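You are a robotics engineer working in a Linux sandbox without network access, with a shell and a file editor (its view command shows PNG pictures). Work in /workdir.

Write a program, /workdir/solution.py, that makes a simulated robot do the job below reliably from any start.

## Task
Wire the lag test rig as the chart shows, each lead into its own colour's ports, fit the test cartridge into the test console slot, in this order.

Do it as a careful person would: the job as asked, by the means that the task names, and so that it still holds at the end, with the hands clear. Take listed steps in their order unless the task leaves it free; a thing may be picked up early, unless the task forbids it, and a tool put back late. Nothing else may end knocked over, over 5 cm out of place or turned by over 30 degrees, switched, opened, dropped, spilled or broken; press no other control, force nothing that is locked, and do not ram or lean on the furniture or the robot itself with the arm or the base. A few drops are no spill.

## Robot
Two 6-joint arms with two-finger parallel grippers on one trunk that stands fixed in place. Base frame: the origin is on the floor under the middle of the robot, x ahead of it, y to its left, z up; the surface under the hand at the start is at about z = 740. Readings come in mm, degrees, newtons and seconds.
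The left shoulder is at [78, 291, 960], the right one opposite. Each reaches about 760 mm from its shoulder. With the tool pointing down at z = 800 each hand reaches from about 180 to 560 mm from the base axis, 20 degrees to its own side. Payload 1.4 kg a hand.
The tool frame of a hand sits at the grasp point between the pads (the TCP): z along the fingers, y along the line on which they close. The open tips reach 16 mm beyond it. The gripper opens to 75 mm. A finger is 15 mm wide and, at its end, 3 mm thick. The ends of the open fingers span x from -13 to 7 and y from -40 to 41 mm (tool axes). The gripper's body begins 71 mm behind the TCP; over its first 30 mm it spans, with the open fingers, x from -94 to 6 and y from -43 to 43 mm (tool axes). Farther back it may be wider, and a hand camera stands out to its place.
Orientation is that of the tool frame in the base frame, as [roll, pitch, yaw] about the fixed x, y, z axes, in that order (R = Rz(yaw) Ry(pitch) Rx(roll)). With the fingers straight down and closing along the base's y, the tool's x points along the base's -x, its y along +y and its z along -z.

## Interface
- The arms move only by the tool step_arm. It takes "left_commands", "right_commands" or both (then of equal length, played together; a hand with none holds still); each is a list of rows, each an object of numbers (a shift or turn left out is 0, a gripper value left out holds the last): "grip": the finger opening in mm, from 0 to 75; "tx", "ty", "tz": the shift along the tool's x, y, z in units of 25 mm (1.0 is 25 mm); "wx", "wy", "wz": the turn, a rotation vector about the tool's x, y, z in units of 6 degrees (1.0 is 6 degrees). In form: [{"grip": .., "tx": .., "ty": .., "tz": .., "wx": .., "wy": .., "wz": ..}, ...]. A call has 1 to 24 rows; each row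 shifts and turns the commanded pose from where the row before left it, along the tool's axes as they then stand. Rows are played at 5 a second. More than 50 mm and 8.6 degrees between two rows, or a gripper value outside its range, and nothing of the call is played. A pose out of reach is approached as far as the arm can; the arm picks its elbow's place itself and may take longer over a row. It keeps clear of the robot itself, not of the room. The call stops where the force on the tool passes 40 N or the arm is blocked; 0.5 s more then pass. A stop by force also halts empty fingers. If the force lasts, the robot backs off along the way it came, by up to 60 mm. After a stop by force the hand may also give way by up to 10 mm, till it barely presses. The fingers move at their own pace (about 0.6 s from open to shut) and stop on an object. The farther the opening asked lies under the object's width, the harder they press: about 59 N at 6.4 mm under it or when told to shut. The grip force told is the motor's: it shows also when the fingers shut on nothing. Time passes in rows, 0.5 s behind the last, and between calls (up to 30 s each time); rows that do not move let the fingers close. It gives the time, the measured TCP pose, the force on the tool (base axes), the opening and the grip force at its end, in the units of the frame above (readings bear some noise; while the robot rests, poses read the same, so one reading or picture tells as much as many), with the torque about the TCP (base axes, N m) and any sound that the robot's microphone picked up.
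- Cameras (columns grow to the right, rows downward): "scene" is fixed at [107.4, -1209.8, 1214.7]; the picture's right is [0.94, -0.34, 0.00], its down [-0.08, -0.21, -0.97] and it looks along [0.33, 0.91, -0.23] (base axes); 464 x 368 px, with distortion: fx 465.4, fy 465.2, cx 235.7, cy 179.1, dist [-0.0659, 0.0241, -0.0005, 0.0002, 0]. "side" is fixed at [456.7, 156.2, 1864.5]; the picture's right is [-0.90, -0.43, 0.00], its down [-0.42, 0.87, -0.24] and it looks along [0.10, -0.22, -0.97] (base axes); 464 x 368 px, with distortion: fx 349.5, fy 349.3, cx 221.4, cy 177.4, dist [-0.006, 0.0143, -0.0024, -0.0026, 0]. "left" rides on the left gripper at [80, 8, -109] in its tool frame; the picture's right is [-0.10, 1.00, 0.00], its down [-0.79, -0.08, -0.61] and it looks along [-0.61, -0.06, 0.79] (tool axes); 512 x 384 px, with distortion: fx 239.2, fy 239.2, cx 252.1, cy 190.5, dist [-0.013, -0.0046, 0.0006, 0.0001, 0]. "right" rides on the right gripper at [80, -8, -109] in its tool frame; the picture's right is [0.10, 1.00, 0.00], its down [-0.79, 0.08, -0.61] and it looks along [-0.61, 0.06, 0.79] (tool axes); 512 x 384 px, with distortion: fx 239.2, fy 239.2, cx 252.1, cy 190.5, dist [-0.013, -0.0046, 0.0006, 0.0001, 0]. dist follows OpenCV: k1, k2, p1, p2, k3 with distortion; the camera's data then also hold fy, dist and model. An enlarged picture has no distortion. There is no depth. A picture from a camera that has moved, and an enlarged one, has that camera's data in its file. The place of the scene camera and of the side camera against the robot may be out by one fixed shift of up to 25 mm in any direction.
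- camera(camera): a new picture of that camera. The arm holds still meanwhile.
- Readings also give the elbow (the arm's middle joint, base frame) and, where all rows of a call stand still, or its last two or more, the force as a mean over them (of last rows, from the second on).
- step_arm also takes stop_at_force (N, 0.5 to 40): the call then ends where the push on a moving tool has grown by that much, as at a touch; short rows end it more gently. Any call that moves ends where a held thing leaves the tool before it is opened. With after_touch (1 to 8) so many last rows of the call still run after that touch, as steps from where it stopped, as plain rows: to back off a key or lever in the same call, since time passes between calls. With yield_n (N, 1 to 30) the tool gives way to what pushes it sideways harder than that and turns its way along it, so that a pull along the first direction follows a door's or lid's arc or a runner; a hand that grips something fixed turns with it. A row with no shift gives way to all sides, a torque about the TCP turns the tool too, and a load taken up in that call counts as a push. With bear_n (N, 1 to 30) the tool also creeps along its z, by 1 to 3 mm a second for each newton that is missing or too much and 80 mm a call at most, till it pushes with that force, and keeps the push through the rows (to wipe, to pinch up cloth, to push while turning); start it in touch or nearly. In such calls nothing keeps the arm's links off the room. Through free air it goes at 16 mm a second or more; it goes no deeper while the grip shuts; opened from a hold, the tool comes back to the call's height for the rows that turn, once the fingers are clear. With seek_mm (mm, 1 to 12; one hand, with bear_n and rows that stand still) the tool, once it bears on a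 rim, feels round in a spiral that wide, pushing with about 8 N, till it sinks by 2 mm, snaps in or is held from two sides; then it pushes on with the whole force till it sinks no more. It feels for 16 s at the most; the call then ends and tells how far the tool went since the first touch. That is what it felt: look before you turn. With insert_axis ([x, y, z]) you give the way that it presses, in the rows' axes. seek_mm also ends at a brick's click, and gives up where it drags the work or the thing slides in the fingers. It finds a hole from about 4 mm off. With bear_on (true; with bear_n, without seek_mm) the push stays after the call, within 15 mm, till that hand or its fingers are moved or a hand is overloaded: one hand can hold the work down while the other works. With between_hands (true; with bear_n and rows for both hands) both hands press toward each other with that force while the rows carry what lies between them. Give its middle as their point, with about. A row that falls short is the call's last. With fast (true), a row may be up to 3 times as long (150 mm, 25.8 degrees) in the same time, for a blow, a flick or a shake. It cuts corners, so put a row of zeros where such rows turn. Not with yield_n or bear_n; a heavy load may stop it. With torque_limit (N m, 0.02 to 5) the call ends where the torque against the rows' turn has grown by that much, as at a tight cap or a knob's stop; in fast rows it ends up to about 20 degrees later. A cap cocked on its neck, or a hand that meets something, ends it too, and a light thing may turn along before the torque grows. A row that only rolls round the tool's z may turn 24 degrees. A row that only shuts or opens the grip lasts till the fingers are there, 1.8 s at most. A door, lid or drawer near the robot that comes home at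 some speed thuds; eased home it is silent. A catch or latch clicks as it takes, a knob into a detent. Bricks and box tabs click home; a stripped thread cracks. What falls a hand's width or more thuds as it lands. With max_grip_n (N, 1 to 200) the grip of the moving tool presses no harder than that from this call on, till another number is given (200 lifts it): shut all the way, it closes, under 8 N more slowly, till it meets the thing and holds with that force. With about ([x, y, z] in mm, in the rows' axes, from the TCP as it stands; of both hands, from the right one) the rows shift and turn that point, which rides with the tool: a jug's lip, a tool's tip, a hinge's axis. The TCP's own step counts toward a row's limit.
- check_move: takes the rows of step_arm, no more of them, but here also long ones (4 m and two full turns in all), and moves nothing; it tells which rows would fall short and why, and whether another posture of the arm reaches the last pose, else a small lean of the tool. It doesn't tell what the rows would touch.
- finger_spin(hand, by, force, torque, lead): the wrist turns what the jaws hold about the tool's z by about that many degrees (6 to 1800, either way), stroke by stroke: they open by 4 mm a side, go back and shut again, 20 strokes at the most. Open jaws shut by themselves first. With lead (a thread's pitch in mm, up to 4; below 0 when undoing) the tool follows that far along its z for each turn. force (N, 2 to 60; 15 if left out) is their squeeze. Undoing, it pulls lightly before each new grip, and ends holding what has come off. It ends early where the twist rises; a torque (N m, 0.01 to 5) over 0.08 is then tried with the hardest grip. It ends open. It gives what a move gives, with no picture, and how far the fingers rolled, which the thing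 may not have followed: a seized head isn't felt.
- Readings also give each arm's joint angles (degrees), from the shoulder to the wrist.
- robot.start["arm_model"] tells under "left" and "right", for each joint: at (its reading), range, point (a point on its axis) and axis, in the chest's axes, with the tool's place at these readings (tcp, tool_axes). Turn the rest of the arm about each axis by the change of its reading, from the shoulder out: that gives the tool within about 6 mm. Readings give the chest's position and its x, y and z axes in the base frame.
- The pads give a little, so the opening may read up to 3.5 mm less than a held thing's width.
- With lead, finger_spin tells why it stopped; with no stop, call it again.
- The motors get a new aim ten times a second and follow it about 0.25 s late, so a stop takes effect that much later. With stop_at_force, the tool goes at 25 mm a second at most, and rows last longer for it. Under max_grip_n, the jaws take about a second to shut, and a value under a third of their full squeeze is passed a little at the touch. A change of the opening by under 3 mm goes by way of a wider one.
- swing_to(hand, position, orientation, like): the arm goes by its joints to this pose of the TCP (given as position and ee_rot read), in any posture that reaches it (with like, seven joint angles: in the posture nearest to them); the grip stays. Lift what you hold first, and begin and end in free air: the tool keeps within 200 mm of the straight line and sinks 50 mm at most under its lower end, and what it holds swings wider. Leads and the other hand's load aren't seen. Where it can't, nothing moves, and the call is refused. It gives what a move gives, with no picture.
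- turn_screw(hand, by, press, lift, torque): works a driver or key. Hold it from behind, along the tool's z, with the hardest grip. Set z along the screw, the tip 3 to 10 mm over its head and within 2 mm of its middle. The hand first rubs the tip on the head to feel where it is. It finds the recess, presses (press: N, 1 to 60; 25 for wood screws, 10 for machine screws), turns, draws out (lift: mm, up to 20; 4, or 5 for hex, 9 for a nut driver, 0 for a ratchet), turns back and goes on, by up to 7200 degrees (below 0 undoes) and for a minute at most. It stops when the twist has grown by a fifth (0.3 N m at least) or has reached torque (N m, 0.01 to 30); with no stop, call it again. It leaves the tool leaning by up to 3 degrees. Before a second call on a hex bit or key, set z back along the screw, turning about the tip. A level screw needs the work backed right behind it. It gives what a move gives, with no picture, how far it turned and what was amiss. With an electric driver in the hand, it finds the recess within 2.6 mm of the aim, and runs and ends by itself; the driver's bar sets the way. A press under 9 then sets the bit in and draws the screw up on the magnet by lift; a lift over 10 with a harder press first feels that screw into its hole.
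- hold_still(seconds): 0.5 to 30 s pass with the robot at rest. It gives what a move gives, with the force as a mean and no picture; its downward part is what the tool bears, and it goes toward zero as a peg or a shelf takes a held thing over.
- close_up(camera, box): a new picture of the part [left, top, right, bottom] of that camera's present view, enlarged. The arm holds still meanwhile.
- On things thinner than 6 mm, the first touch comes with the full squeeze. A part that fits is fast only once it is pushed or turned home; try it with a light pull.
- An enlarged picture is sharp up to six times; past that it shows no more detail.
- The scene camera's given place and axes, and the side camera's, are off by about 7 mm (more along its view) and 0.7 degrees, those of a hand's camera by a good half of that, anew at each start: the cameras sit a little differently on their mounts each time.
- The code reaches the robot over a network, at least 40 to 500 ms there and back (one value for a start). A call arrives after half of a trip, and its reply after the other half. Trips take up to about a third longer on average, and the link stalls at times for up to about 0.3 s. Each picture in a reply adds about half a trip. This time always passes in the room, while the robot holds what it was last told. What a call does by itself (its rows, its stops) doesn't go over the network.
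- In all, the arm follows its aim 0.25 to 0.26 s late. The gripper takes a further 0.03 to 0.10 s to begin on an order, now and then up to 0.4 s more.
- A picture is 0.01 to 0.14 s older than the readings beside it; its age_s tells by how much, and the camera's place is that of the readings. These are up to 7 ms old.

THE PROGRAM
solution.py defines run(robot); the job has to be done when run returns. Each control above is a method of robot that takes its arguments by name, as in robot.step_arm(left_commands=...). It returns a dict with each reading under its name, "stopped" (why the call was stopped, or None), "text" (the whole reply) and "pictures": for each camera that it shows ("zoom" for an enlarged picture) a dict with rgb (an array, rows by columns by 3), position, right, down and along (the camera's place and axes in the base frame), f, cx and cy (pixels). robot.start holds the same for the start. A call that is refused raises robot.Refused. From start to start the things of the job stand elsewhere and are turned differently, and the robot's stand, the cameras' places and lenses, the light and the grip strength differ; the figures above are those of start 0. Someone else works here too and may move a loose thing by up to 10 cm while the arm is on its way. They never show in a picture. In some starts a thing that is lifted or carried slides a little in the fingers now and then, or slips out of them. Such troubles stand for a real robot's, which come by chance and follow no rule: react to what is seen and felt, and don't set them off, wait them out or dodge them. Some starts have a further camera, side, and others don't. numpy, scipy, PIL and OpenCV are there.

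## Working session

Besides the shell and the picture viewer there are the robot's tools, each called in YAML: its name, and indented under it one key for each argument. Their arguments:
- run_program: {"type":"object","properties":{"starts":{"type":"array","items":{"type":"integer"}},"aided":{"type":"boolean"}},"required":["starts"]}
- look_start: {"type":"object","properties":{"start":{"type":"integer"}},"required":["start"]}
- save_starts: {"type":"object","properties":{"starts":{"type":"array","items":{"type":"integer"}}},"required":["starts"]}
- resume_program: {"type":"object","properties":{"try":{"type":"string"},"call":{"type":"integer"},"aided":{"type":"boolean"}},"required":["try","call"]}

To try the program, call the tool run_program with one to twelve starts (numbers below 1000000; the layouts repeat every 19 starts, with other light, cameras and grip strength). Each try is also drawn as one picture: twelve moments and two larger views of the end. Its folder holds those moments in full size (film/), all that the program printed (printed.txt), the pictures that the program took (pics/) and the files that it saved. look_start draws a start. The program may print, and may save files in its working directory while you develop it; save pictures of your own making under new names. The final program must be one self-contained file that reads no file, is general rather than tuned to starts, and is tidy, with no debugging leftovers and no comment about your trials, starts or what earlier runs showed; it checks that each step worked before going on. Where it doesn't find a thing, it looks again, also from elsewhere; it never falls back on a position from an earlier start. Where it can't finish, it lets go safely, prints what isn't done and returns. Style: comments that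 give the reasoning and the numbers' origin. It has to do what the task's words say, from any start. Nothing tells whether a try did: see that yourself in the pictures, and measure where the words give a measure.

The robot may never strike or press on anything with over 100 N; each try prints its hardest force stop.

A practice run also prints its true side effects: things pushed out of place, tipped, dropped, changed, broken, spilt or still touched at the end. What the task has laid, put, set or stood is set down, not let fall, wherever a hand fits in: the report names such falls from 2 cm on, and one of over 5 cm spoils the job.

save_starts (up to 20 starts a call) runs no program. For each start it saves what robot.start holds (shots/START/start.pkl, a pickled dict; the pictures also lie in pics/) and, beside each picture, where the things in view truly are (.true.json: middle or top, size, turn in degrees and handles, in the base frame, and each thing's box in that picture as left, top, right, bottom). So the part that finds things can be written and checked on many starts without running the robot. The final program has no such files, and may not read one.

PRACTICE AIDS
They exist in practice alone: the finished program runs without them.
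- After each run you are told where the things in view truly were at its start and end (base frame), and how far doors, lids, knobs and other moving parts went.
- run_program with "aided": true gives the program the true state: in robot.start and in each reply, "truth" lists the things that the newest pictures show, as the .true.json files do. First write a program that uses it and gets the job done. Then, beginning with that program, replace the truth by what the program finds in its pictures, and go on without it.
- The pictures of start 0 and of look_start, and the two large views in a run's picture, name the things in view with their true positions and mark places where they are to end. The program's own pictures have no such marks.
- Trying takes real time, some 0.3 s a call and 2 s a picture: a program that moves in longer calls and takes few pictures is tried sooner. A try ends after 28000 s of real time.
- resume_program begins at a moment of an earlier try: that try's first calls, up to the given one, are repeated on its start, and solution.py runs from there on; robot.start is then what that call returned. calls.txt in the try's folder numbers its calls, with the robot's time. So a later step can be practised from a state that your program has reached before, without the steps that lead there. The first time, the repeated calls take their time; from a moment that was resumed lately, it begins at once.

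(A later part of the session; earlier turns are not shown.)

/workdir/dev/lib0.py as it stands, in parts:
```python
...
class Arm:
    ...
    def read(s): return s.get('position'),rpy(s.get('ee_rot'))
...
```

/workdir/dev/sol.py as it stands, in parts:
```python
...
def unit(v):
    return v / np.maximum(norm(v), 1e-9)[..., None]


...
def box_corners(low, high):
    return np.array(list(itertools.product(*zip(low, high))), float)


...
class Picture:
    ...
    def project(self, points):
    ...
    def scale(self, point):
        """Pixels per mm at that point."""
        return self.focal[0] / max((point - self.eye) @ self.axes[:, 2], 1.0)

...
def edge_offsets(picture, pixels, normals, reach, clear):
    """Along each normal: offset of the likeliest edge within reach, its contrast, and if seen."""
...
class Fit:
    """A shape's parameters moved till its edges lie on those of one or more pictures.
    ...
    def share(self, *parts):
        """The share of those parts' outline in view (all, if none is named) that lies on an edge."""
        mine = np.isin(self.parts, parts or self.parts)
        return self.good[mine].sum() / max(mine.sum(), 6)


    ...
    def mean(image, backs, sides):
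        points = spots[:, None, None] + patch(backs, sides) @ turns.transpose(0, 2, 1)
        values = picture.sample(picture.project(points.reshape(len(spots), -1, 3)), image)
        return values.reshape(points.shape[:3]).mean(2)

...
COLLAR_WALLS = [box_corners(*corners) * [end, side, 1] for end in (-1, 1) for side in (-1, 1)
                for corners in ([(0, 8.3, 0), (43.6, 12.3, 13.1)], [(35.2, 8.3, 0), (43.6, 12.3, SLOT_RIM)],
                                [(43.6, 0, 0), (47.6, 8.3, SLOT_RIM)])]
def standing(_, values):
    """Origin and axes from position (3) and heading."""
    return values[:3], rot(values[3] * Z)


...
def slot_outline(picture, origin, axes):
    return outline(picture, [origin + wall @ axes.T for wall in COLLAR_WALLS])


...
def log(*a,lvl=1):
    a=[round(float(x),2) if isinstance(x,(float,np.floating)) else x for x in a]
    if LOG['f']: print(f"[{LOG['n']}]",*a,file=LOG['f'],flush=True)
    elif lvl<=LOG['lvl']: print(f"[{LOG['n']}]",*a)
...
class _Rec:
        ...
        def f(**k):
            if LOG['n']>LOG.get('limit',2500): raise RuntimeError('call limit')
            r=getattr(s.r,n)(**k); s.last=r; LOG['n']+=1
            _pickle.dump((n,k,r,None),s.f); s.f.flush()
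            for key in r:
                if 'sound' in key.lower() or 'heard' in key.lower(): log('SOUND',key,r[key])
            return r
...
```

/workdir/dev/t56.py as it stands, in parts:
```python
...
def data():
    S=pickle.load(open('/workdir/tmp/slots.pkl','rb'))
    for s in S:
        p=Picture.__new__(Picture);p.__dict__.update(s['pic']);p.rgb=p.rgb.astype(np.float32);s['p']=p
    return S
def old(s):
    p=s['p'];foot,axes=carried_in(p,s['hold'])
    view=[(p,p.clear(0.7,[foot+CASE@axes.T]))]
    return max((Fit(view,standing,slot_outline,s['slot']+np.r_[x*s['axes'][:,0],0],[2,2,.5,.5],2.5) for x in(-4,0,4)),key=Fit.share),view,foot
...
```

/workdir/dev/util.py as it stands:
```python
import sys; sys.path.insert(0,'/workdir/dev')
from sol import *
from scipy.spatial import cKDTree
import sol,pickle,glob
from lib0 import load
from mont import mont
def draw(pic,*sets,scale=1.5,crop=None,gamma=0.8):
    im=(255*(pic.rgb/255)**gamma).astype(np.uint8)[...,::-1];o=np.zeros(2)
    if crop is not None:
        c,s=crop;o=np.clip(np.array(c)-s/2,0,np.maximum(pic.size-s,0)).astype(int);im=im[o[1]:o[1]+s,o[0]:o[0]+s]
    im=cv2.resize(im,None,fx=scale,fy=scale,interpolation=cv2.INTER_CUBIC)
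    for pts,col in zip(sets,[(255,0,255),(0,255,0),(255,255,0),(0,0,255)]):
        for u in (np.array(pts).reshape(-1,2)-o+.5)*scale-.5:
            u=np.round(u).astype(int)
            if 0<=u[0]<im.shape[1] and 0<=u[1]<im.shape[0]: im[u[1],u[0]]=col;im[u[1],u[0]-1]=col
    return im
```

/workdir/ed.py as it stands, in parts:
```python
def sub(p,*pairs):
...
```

View /workdir/tmp/a.png

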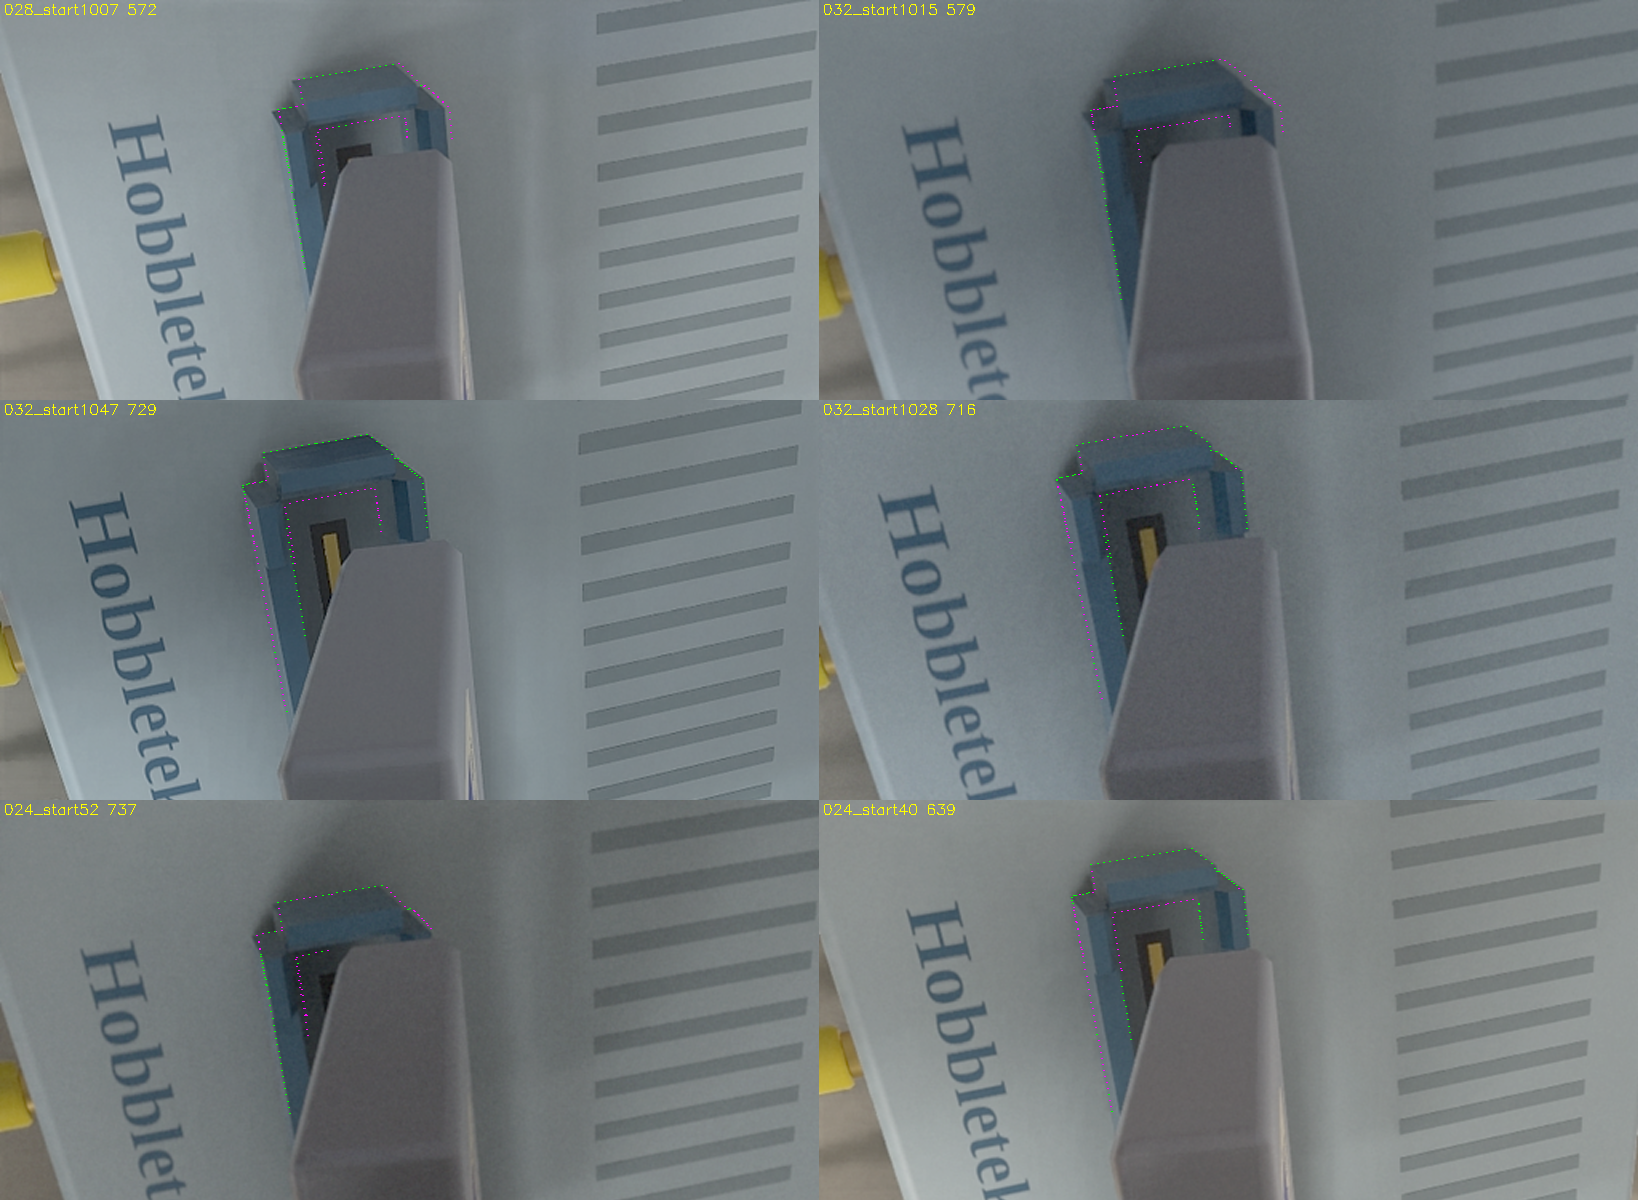

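```bash
cd /workdir && nproc && cat > dev/t57.py <<'E'
from t56 import *
S=data()
def walls(v):
    wi,wo,rim,mid,li,lo,we,z0,ls,rim2=v
    return [box_corners(*c)*[e,s,1] for e in(-1,1) for s in(-1,1) for c in([(0,wi,z0),(ls,wo,mid)],[(35.2,wi,z0),(ls,wo,rim)],[(li,0,z0),(lo,we,rim2)])]
v=np.array([8.3,12.3,16.1,13.1,43.6,47.6,8.3,0,43.6,16.1])
for s in S: s['f'],s['view'],_=old(s)
def dist(p,W,o,A,px):
    # signed distance of pixels to the union's outline (approx: min over hulls)
    D=[]
    for w in W:
        fl=p.project(o+w@A.T);h=fl[cv2.convexHull(fl.astype(np.float32),returnPoints=False).ravel()]
        n=unit(np.roll(h,-1,0)-h)[:,::-1]*[1,-1];D.append((px@n.T-(h*n).sum(1)).max(1))
    return np.min(D,0)
for it,width in enumerate((5,4,3,2.5,2)):
    N=np.eye(10)*1;g=np.zeros(10)
    for s in S:
        p=s['p'];x=s['f'].values;pts,nr,_=slot_outline(p,*standing(None,x));px=p.project(pts)
        o,c,seen=edge_offsets(p,px,nr,width,s['view'][0][1]);e=(px+o[:,None]*nr)[seen];c=c[seen]
        F=lambda v,x:dist(p,walls(v),*standing(None,x),e)
        r=F(v,x);J=np.array([(F(v+d[:10],x+d[10:])-r)/.02 for d in .02*np.eye(14)]).T
        w=np.tanh(c)**2/(1+(r/(.6*width))**2)**2/width
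        H=J.T*w@J;b=-J.T@(w*r);P=np.array([2,2,2.,.5])**-2;H[10:,10:]+=np.diag(P);b[10:]+=P*(s['slot']-x)
        K=H[:10,10:]@np.linalg.inv(H[10:,10:]);N+=H[:10,:10]-K@H[10:,:10];g+=b[:10]-K@b[10:]
    v=v+np.linalg.solve(N,g);sol.COLLAR_WALLS[:]=walls(v)
    for s in S: s['f']=max((Fit(s['view'],standing,slot_outline,s['slot']+np.r_[x*s['axes'][:,0],0],[2,2,2,.5],2.5) for x in(-4,0,4)),key=Fit.share)
    sh=np.array([s['f'].share() for s in S]);print(v,np.sqrt(np.diag(np.linalg.inv(N))),sh.mean(),np.sort(sh)[:8],flush=True)
for s in sorted(S,key=lambda s:s['lean'])[::4]: print(s['d'],s['k'],s['lean'],round(s['f'].share(),2),s['f'].values-s['slot'])
E
cd dev && time python3 t57.py
```

```text
2
[ 8.52 12.32 16.04 12.63 43.99 47.43  8.43 -0.7  43.44 16.06] [0.03 0.02 0.32 0.33 0.14 0.06 0.03 0.35 0.06 0.55] 0.8454043881027627 [0.46 0.52 0.52 0.53 0.54 0.57 0.57 0.61]
[ 8.57 12.3  16.2  12.83 43.93 47.33  8.43 -0.54 43.36 15.46] [0.03 0.02 0.3  0.31 0.11 0.06 0.02 0.32 0.06 0.45] 0.862323126570105 [0.47 0.5  0.55 0.56 0.56 0.58 0.58 0.6 ]
[ 8.58 12.29 16.31 12.96 43.85 47.29  8.42 -0.36 43.3  15.35] [0.02 0.02 0.29 0.3  0.09 0.05 0.02 0.31 0.05 0.38] 0.8576468587189917 [0.35 0.5  0.51 0.53 0.54 0.55 0.56 0.57]
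[ 8.59 12.28 16.44 13.11 43.78 47.26  8.39 -0.15 43.27 15.33] [0.02 0.02 0.28 0.29 0.08 0.05 0.02 0.3  0.05 0.36] 0.8616158788611427 [0.5  0.5  0.54 0.54 0.56 0.56 0.58 0.58]
[ 8.58 12.28 16.5  13.18 43.75 47.24  8.37 -0.03 43.25 15.38] [0.02 0.02 0.27 0.28 0.08 0.04 0.02 0.29 0.04 0.35] 0.8615376675279492 [0.5  0.51 0.54 0.54 0.54 0.55 0.56 0.59]
024_start50 0 4.0 0.92 [-0.99 -0.56  1.33  0.1 ]
025_start69 0 4.0 0.87 [ 0.28 -0.14  2.05 -0.01]
025_start74 0 4.0 0.9 [-0.83  1.09  2.06  0.08]
027_start88 0 4.0 0.96 [-0.94  0.53  1.67 -0.01]
028_start1000 0 4.0 0.94 [-0.44 -0.06  2.65 -0.02]
028_start1005 0 4.0 0.87 [-0.38 -0.2   0.34  0.08]
032_start1019 0 4.0 0.91 [-0.9  -0.46  1.72  0.02]
032_start1023 2 4.0 0.97 [-0.35 -1.18  1.87 -0.09]
032_start1031 1 4.0 0.88 [-0.23  1.18  1.2   0.2 ]
027_start66 1 8.5 0.95 [ 3.39 -1.64 -1.96 -0.32]
025_start61 1 9.0 0.97 [1.43 1.35 1.58 0.17]
024_start53 3 9.5 0.97 [-1.01  2.98  3.49  0.31]
024_start53 7 9.5 0.67 [-1.52  0.04  1.77  0.26]
028_start1003 1 9.5 0.98 [0.07 1.1  1.6  0.24]
027_start79 1 10.0 0.91 [-0.87  0.38 -1.35  0.11]
028_start1011 1 10.0 0.93 [-0.05 -0.   -1.34  0.08]
032_start1029 1 10.0 0.94 [-0.64 -0.06  0.43 -0.23]
025_start60 1 10.5 0.89 [-1.31  0.53 -1.68  0.03]
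024_start48 1 11.0 0.95 [-1.21  0.81 -0.67  0.17]
028_start1013 1 11.0 0.93 [-0.47  0.48 -1.46  0.12]
024_start75 1 11.5 0.82 [-2.14  0.43  0.91  0.19]
027_start67 1 11.5 0.95 [-1.77 -1.61 -1.41 -0.21]
032_start1025 1 11.5 0.89 [-2.02 -0.93 -1.   -0.06]
025_start77 0 12.0 0.87 [-0.77  0.49 -1.85  0.21]
032_start1027 0 12.0 0.81 [-0.93  0.78 -2.08  0.19]
028_start1008 0 12.5 0.92 [ 0.28 -0.93 -0.78  0.09]
025_start57 0 13.5 0.61 [ 0.44 -2.28 -2.03  0.24]
028_start1007 0 13.5 0.59 [-1.08 -0.63 -0.32  0.13]
024_start59 0 14.5 0.51 [ 1.05 -0.65 -1.16  0.08]
024_start40 0 15.0 0.54 [ 0.5  -0.64 -0.57  0.09]
032_start1028 0 15.0 0.54 [ 2.13 -0.63 -3.59  0.39]
real	1m54.925s
user	1m52.227s
sys	0m1.870s
```

```bash
cd /workdir && cat > dev/t58.py <<'E'
from t56 import *
S=data();ims=[]
for d,n in [('032_start1047',0),('024_start40',0),('028_start1007',0),('032_start1031',0),('028_start1008',0),('027_start67',0)]:
    s=[s for s in S if s['d']==d and s['k']==n][0];f,view,foot=old(s);p=s['p']
    o,A=standing(None,f.values);px=p.project(slot_outline(p,o,A)[0])
    corners=p.project(o+np.vstack(COLLAR_WALLS)@A.T)
    c=p.project(o+A@[-38,0,8]) ;c2=p.project(o+A@[38,0,8]);c=c if c[1]<c2[1] else c2
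    print(d,s['lean'],(p.eye-o)@A,p.scale(o))
    im=draw(p,px,corners,scale=4,crop=(c,150),gamma=.6);im=np.clip((im.astype(float)-60)*2,0,255).astype(np.uint8);ims.append(im)
cv2.imwrite('/workdir/tmp/a.png',np.vstack([np.hstack(ims[i:i+3]) for i in(0,3)]))
E
cd dev && time python3 t58.py
```

```text
032_start1047 15.0 [ 84.48  28.92 189.94] 3.488287494106287
024_start40 15.0 [ 84.71  31.69 200.12] 3.3521949316814594
028_start1007 13.5 [ 88.59  27.86 196.6 ] 3.3587534470729024
032_start1031 4.0 [ 94.04  -2.11 196.2 ] 3.347216016012033
028_start1008 12.5 [ 84.89  19.43 184.05] 3.590793573501384
027_start67 11.5 [ 95.31  18.31 197.93] 3.2967962421986394
real	0m1.666s
user	0m1.587s
sys	0m0.206s
```

View /workdir/tmp/a.png

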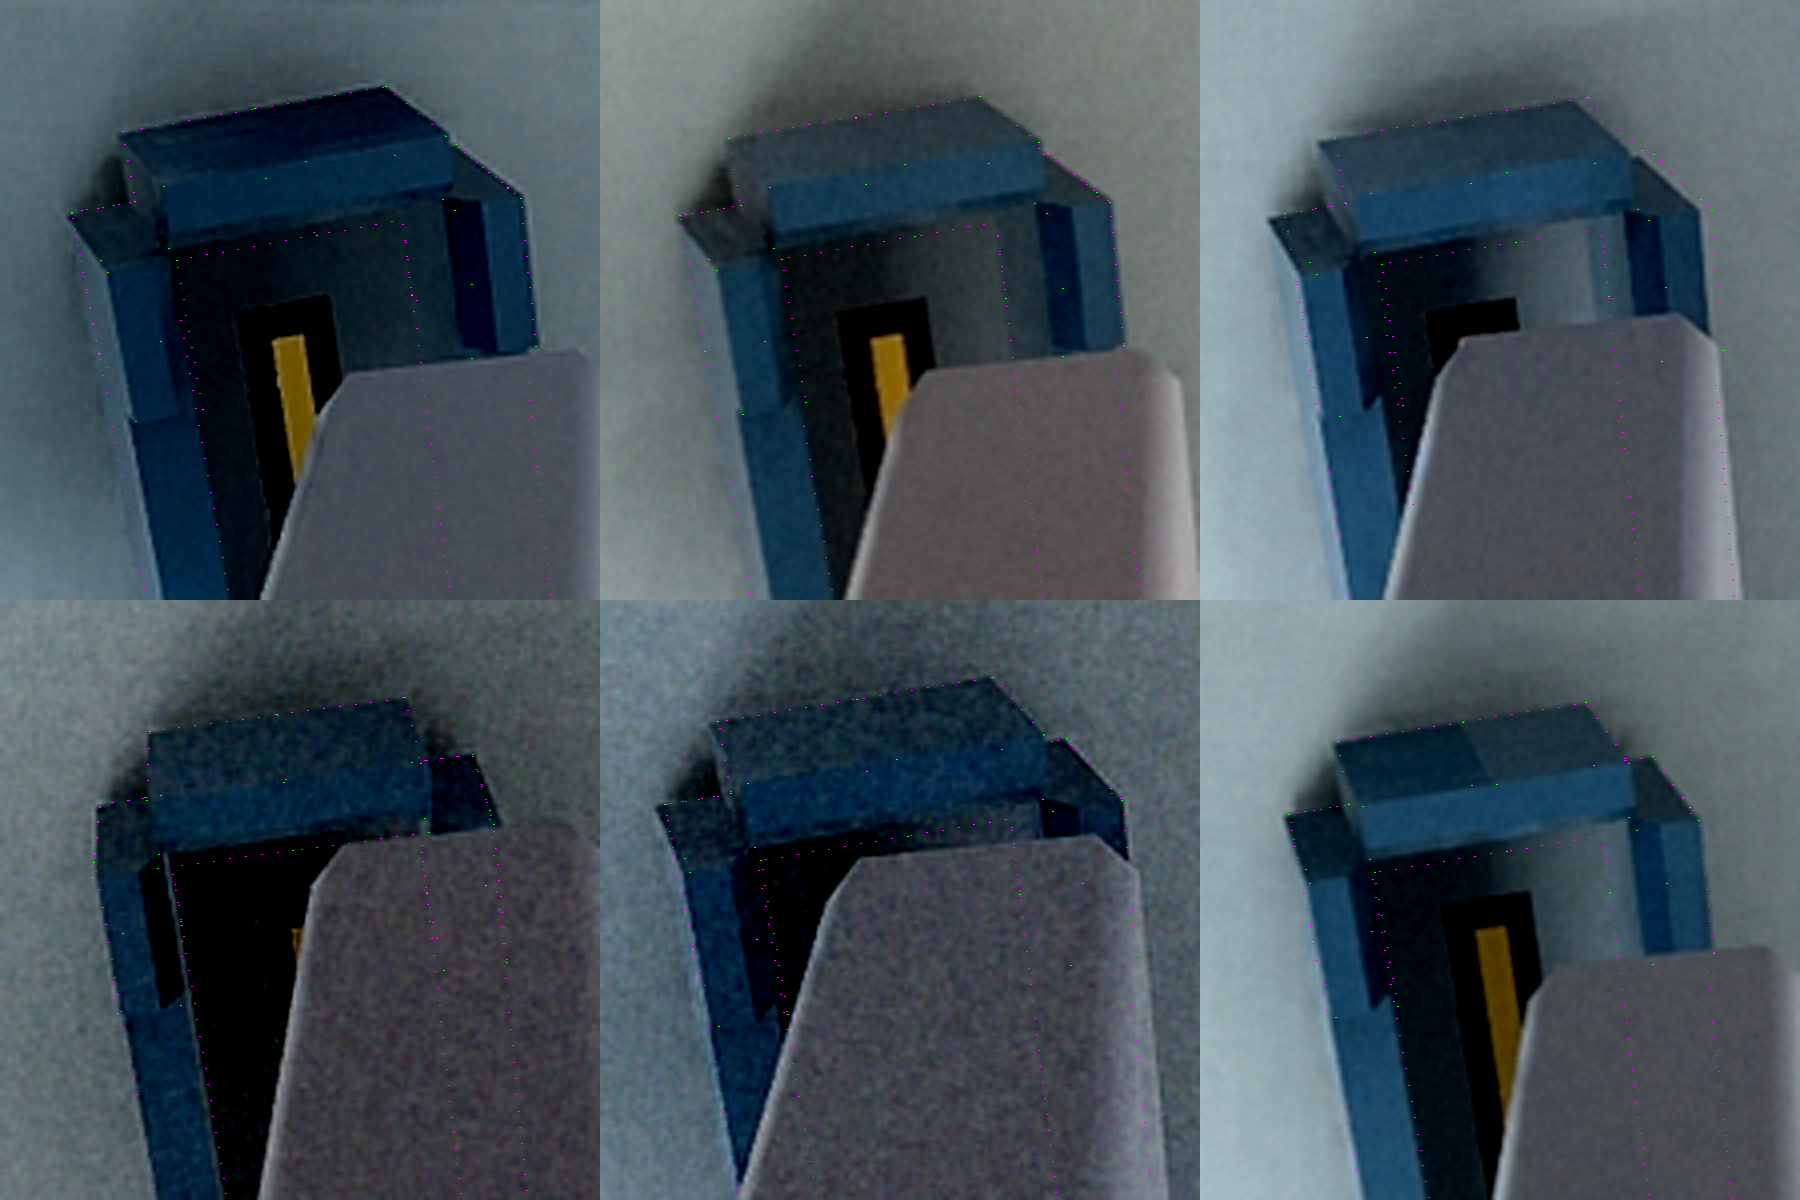

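```bash
cd /workdir && cat > dev/t59.py <<'E'
from t56 import *
S=data()
def walls(cs): return [box_corners(*c)*[e,s,1] for e in(-1,1) for s in(-1,1) for c in cs]
A=[old(s)[0] for s in S]
sol.COLLAR_WALLS[:]=walls(([(0,8.3,13),(43.6,12.3,13.1)],[(35.2,8.3,13),(43.6,12.3,16.1)],[(43.6,0,13),(47.6,8.3,16.1)],[(43.5,8.3,0),(43.6,12.3,13.1)],[(47.5,0,0),(47.6,8.3,13.1)]))
B=[old(s)[0] for s in S]
for F in(A,B): sh=np.array([f.share() for f in F]);print(sh.mean(),np.sort(sh)[:12])
for s,a,b in sorted(zip(S,A,B),key=lambda t:min(t[1].share(),t[2].share()))[:24]: print(s['d'],s['k'],s['lean'],round(a.share(),2),round(b.share(),2),b.values-a.values,b.values-s['slot'])
print(np.abs([b.values-a.values for a,b in zip(A,B)]).max(0),np.mean([b.values-a.values for a,b in zip(A,B)],0))
E
cd dev && time python3 t59.py
```

```text
0.7783808007065399 [0.45 0.46 0.47 0.48 0.49 0.5  0.52 0.53 0.54 0.55 0.57 0.57]
0.8454604101180588 [0.62 0.67 0.69 0.69 0.71 0.71 0.71 0.72 0.72 0.72 0.72 0.72]
028_start1007 0 13.5 0.45 0.72 [-0.9  -0.01  0.01 -0.02] [-1.28 -0.92  0.01 -0.05]
032_start1015 0 13.5 0.46 0.67 [-1.25 -0.02 -0.02  0.  ] [-1.19 -0.44 -0.01 -0.19]
032_start1047 0 15.0 0.47 0.78 [-0.16 -0.   -0.02 -0.29] [ 0.24 -0.66  0.1  -0.45]
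032_start1028 0 15.0 0.48 0.75 [-0.12  0.02 -0.   -0.22] [ 0.55 -0.06  0.09 -0.38]
024_start52 0 13.0 0.49 0.82 [-0.82 -0.03  0.   -0.02] [-0.7  -1.33  0.02 -0.26]
024_start40 0 15.0 0.5 0.74 [-0.09  0.01  0.04 -0.18] [ 0.08 -0.84  0.13 -0.27]
025_start57 0 13.5 0.52 0.76 [-0.35  0.04  0.07 -0.3 ] [-0.67 -2.11  0.13 -0.3 ]
025_start65 0 13.5 0.53 0.72 [-1.11  0.01  0.01  0.1 ] [-0.11 -0.58  0.03 -0.04]
025_start77 0 12.0 0.54 0.78 [-0.62  0.03  0.09 -0.14] [-1.47  0.59  0.05 -0.09]
024_start59 0 14.5 0.55 0.81 [-0.1  -0.01 -0.02 -0.26] [ 0.49 -0.71  0.08 -0.32]
024_start56 0 12.0 0.57 0.81 [-0.94  0.21  0.33 -0.38] [-1.95  0.03  0.3  -0.33]
032_start1027 0 12.0 0.57 0.77 [-0.68  0.06  0.16 -0.3 ] [-1.68  0.95  0.08 -0.12]
028_start1006 0 11.5 0.59 0.75 [-0.41  0.01  0.03 -0.09] [-2.65  0.09  0.06 -0.09]
032_start1028 1 15.0 0.61 0.78 [ 0.03 -0.04 -0.18 -0.08] [-0.5  -1.12 -0.17 -0.13]
028_start1013 0 11.0 0.61 0.76 [-0.64 -0.    0.02 -0.1 ] [-0.98  0.5  -0.02 -0.02]
024_start42 0 9.0 0.61 0.83 [-0.81  0.01  0.04 -0.09] [ 0.64 -0.67  0.05 -0.07]
024_start53 7 9.5 0.69 0.62 [ 0.01  0.68 -0.13 -0.12] [-1.27 -0.45  0.11  0.26]
032_start1014 0 10.0 0.62 0.88 [-0.76  0.01 -0.   -0.14] [-1.32 -0.44  0.01 -0.2 ]
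027_start113 0 12.0 0.62 0.84 [-0.99  0.16  0.41 -0.97] [-2.68 -0.23  0.23 -0.35]
032_start1015 1 13.5 0.66 0.88 [ 0.11 -0.07 -0.29  0.01] [-1.25 -1.44 -0.23 -0.19]
025_start94 0 11.5 0.66 0.82 [-0.81  0.29  0.5  -0.58] [-2.05 -0.16  0.28 -0.26]
024_start47 0 8.5 0.67 0.69 [-0.13  0.69  0.12 -0.07] [ 2.87 -1.19  0.03 -0.02]
024_start42 1 9.0 0.68 0.92 [-0.04  0.02  0.03 -0.04] [ 1.1  -0.22  0.03 -0.05]
025_start74 1 4.0 0.68 0.71 [-0.01 -0.02 -0.01 -0.05] [-0.66 -0.3   0.04 -0.1 ]
[1.25 1.96 0.5  0.97] [-0.16  0.07  0.08 -0.06]
real	0m55.869s
user	0m53.423s
sys	0m0.382s
```

```bash
cd /workdir && python3 - <<'E'
import sys;sys.path.insert(0,'dev');from ed import sub
sub('g_cartridge',("# It leaves the cartridge half a millimetre on each side.","[(43.6, 0, 0), (47.6, 8.3, SLOT_RIM)])]"),
'''# It leaves the cartridge half a millimetre on each side. From above only the walls' tops and end
# faces show: their other faces are seen at a grazing angle and mirror the console.
SLOT_AT, SLOT_RIM = np.array([54.0, -18, 54.5]), 16.1
COLLAR_WALLS = [box_corners(*corners) * [end, side, 1] for end in (-1, 1) for side in (-1, 1)
                for corners in ([(0, 8.3, 13), (43.6, 12.3, 13.1)], [(35.2, 8.3, 13), (43.6, 12.3, SLOT_RIM)],
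                                [(43.6, 0, 13), (47.6, 8.3, SLOT_RIM)],
                                [(43.5, 8.3, 0), (43.6, 12.3, 13.1)], [(47.5, 0, 0), (47.6, 8.3, 13.1)])]''')
E
sed -n 8,24p src/g_cartridge.py; cat dev/ed.py 2>/dev/null || cat ed.py
python3 - <<'E'
import glob,re,numpy as np
np.set_printoptions(precision=2,suppress=True,linewidth=200)
T={d:open(d).read() for d in glob.glob('/workdir/runs/02[4-8]_*/log.txt')+glob.glob('/workdir/runs/032_*/log.txt')}
for name,pat in dict(standing=r'\] standing \[[^\]]*\] (\S+)',carried=r'\] carried \[[^\]]*\] (\S+)',seat=r'\] seat \[[^\]]*\] (\S+)',fingers=r'\] fingers \[[^\]]*\] (\S+)',cart=r'\] cartridge \[[^\]]*\] \S+ (\S+)').items():
    v=np.sort([float(x) for t in T.values() for x in re.findall(pat,t)]);print(name,len(v),v[:14],np.median(v))
import collections
C=collections.Counter(re.sub(r'yellow|white|green|blue|red|black|purple','C',x) for d,t in T.items() if d[14:17]>='027' for x in re.findall(r'FAILED (.*)',t))
for k,v in C.most_common():print(v,k)
print(sum(d[14:17]>='027' for d in T))
E
```

```text
LABEL = [box_corners((-35.4, -8, 30.5), (35.4, -8.01, 60.9)), box_corners((-23.1, -8, 44.8), (32, -8.01, 58.1))]
BAR_HUES = (54, 180, 125, 305, 0, 232)
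BARS = np.array([(-18.5 + 9.18 * k, -8, 51.5) for k in range(6)])
# The slot, in the rig's frame: a collar of four walls, the long ones cut lower but for their ends.
# It leaves the cartridge half a millimetre on each side. From above only the walls' tops and end
# faces show: their other faces are seen at a grazing angle and mirror the console.
SLOT_AT, SLOT_RIM = np.array([54.0, -18, 54.5]), 16.1
COLLAR_WALLS = [box_corners(*corners) * [end, side, 1] for end in (-1, 1) for side in (-1, 1)
                for corners in ([(0, 8.3, 13), (43.6, 12.3, 13.1)], [(35.2, 8.3, 13), (43.6, 12.3, SLOT_RIM)],
                                [(43.6, 0, 13), (47.6, 8.3, SLOT_RIM)],
                                [(43.5, 8.3, 0), (43.6, 12.3, 13.1)], [(47.5, 0, 0), (47.6, 8.3, 13.1)])][(43.6, 0, 0), (47.6, 8.3, SLOT_RIM)])]


def standing(_, values):
    """Origin and axes from position (3) and heading."""
    return values[:3], rot(values[3] * Z)

def sub(p,*pairs):
    p='/workdir/src/'+p+'.py';s=open(p).read()
    for a,b in zip(pairs[::2],pairs[1::2]):
        if isinstance(a,tuple):
            i=s.index(a[0]);j=s.index(a[1],i+1) if a[1] else len(s);s=s[:i]+b+s[j:]
        else:
            assert s.count(a)==1,(s.count(a),a);s=s.replace(a,b)
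    open(p,'w').write(s)
standing 167 [0.   0.   0.   0.   0.   0.51 0.55 0.56 0.6  0.61 0.62 0.67 0.7  0.7 ] 0.84
carried 286 [0.6  0.61 0.62 0.63 0.64 0.64 0.66 0.67 0.67 0.68 0.68 0.68 0.69 0.69] 0.865
seat 115 [0.3  0.76 0.77 0.77 0.78 0.78 0.78 0.79 0.79 0.79 0.79 0.8  0.8  0.8 ] 0.82
fingers 120 [0.82 0.87 0.88 0.88 0.88 0.88 0.89 0.9  0.9  0.91 0.91 0.91 0.91 0.91] 0.95
cart 68 [0.5  0.52 0.6  0.65 0.66 0.67 0.67 0.69 0.7  0.71 0.71 0.71 0.72 0.73] 0.825
21 next_plug the fingers have shut beside the C lead, or on more than it
6 next_plug another lead has come up with the plug
5 fit the cartridge is not to be seen
1 fit the cartridge does not show in the slot
1 next_plug right arm: stopped in row 7 (right hand): the held thing left the tool; the commanded pose is now the measuC one
1 next_plug right arm: stopped in row 8 (right hand): the held thing left the tool; the commanded pose is now the measuC one
1 next_plug left arm: stopped in row 1 (left hand): the held thing left the tool; the commanded pose is now the measuC one
1 next_plug the C plug no longer shows where it lay
1 next_plug the lead has caught on something
1 next_plug right arm: stopped in row 4 (right hand): the held thing left the tool; the commanded pose is now the measuC one
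36
```

```bash
cd /workdir && python3 - <<'E'
import sys;sys.path.insert(0,'dev');from ed import sub
sub('g_cartridge',"13.1)])][(43.6, 0, 0), (47.6, 8.3, SLOT_RIM)])]","13.1)])]")
import glob,re
n=0;m=0
for d in sorted(glob.glob('runs/0[123]*_*/log.txt')):
    if d[5:8]<'018': continue
    t=open(d).read()
    if 'survey' not in t: continue
    n+=1;m+=' stood ' in t
    for x in re.finditer(r'\[(\d+)\] FAILED (.*left the tool)',t):
        pre=t[:x.start()]
        print(d[5:-8],x.group(1),x.group(2)[:22],'snaps before',pre.count('snap'),'stood',pre.count(' stood '))
print(n,m)
E
```

```text
023_start51 187 next_plug left arm: st snaps before 8 stood 1
023_start51 215 next_plug left arm: st snaps before 8 stood 1
023_start55 293 next_plug right arm: s snaps before 16 stood 0
027_start113 630 next_plug right arm: s snaps before 26 stood 1
027_start67 327 next_plug right arm: s snaps before 16 stood 1
032_start1025 104 next_plug left arm: st snaps before 0 stood 1
032_start1028 563 next_plug right arm: s snaps before 22 stood 1
92 80
```

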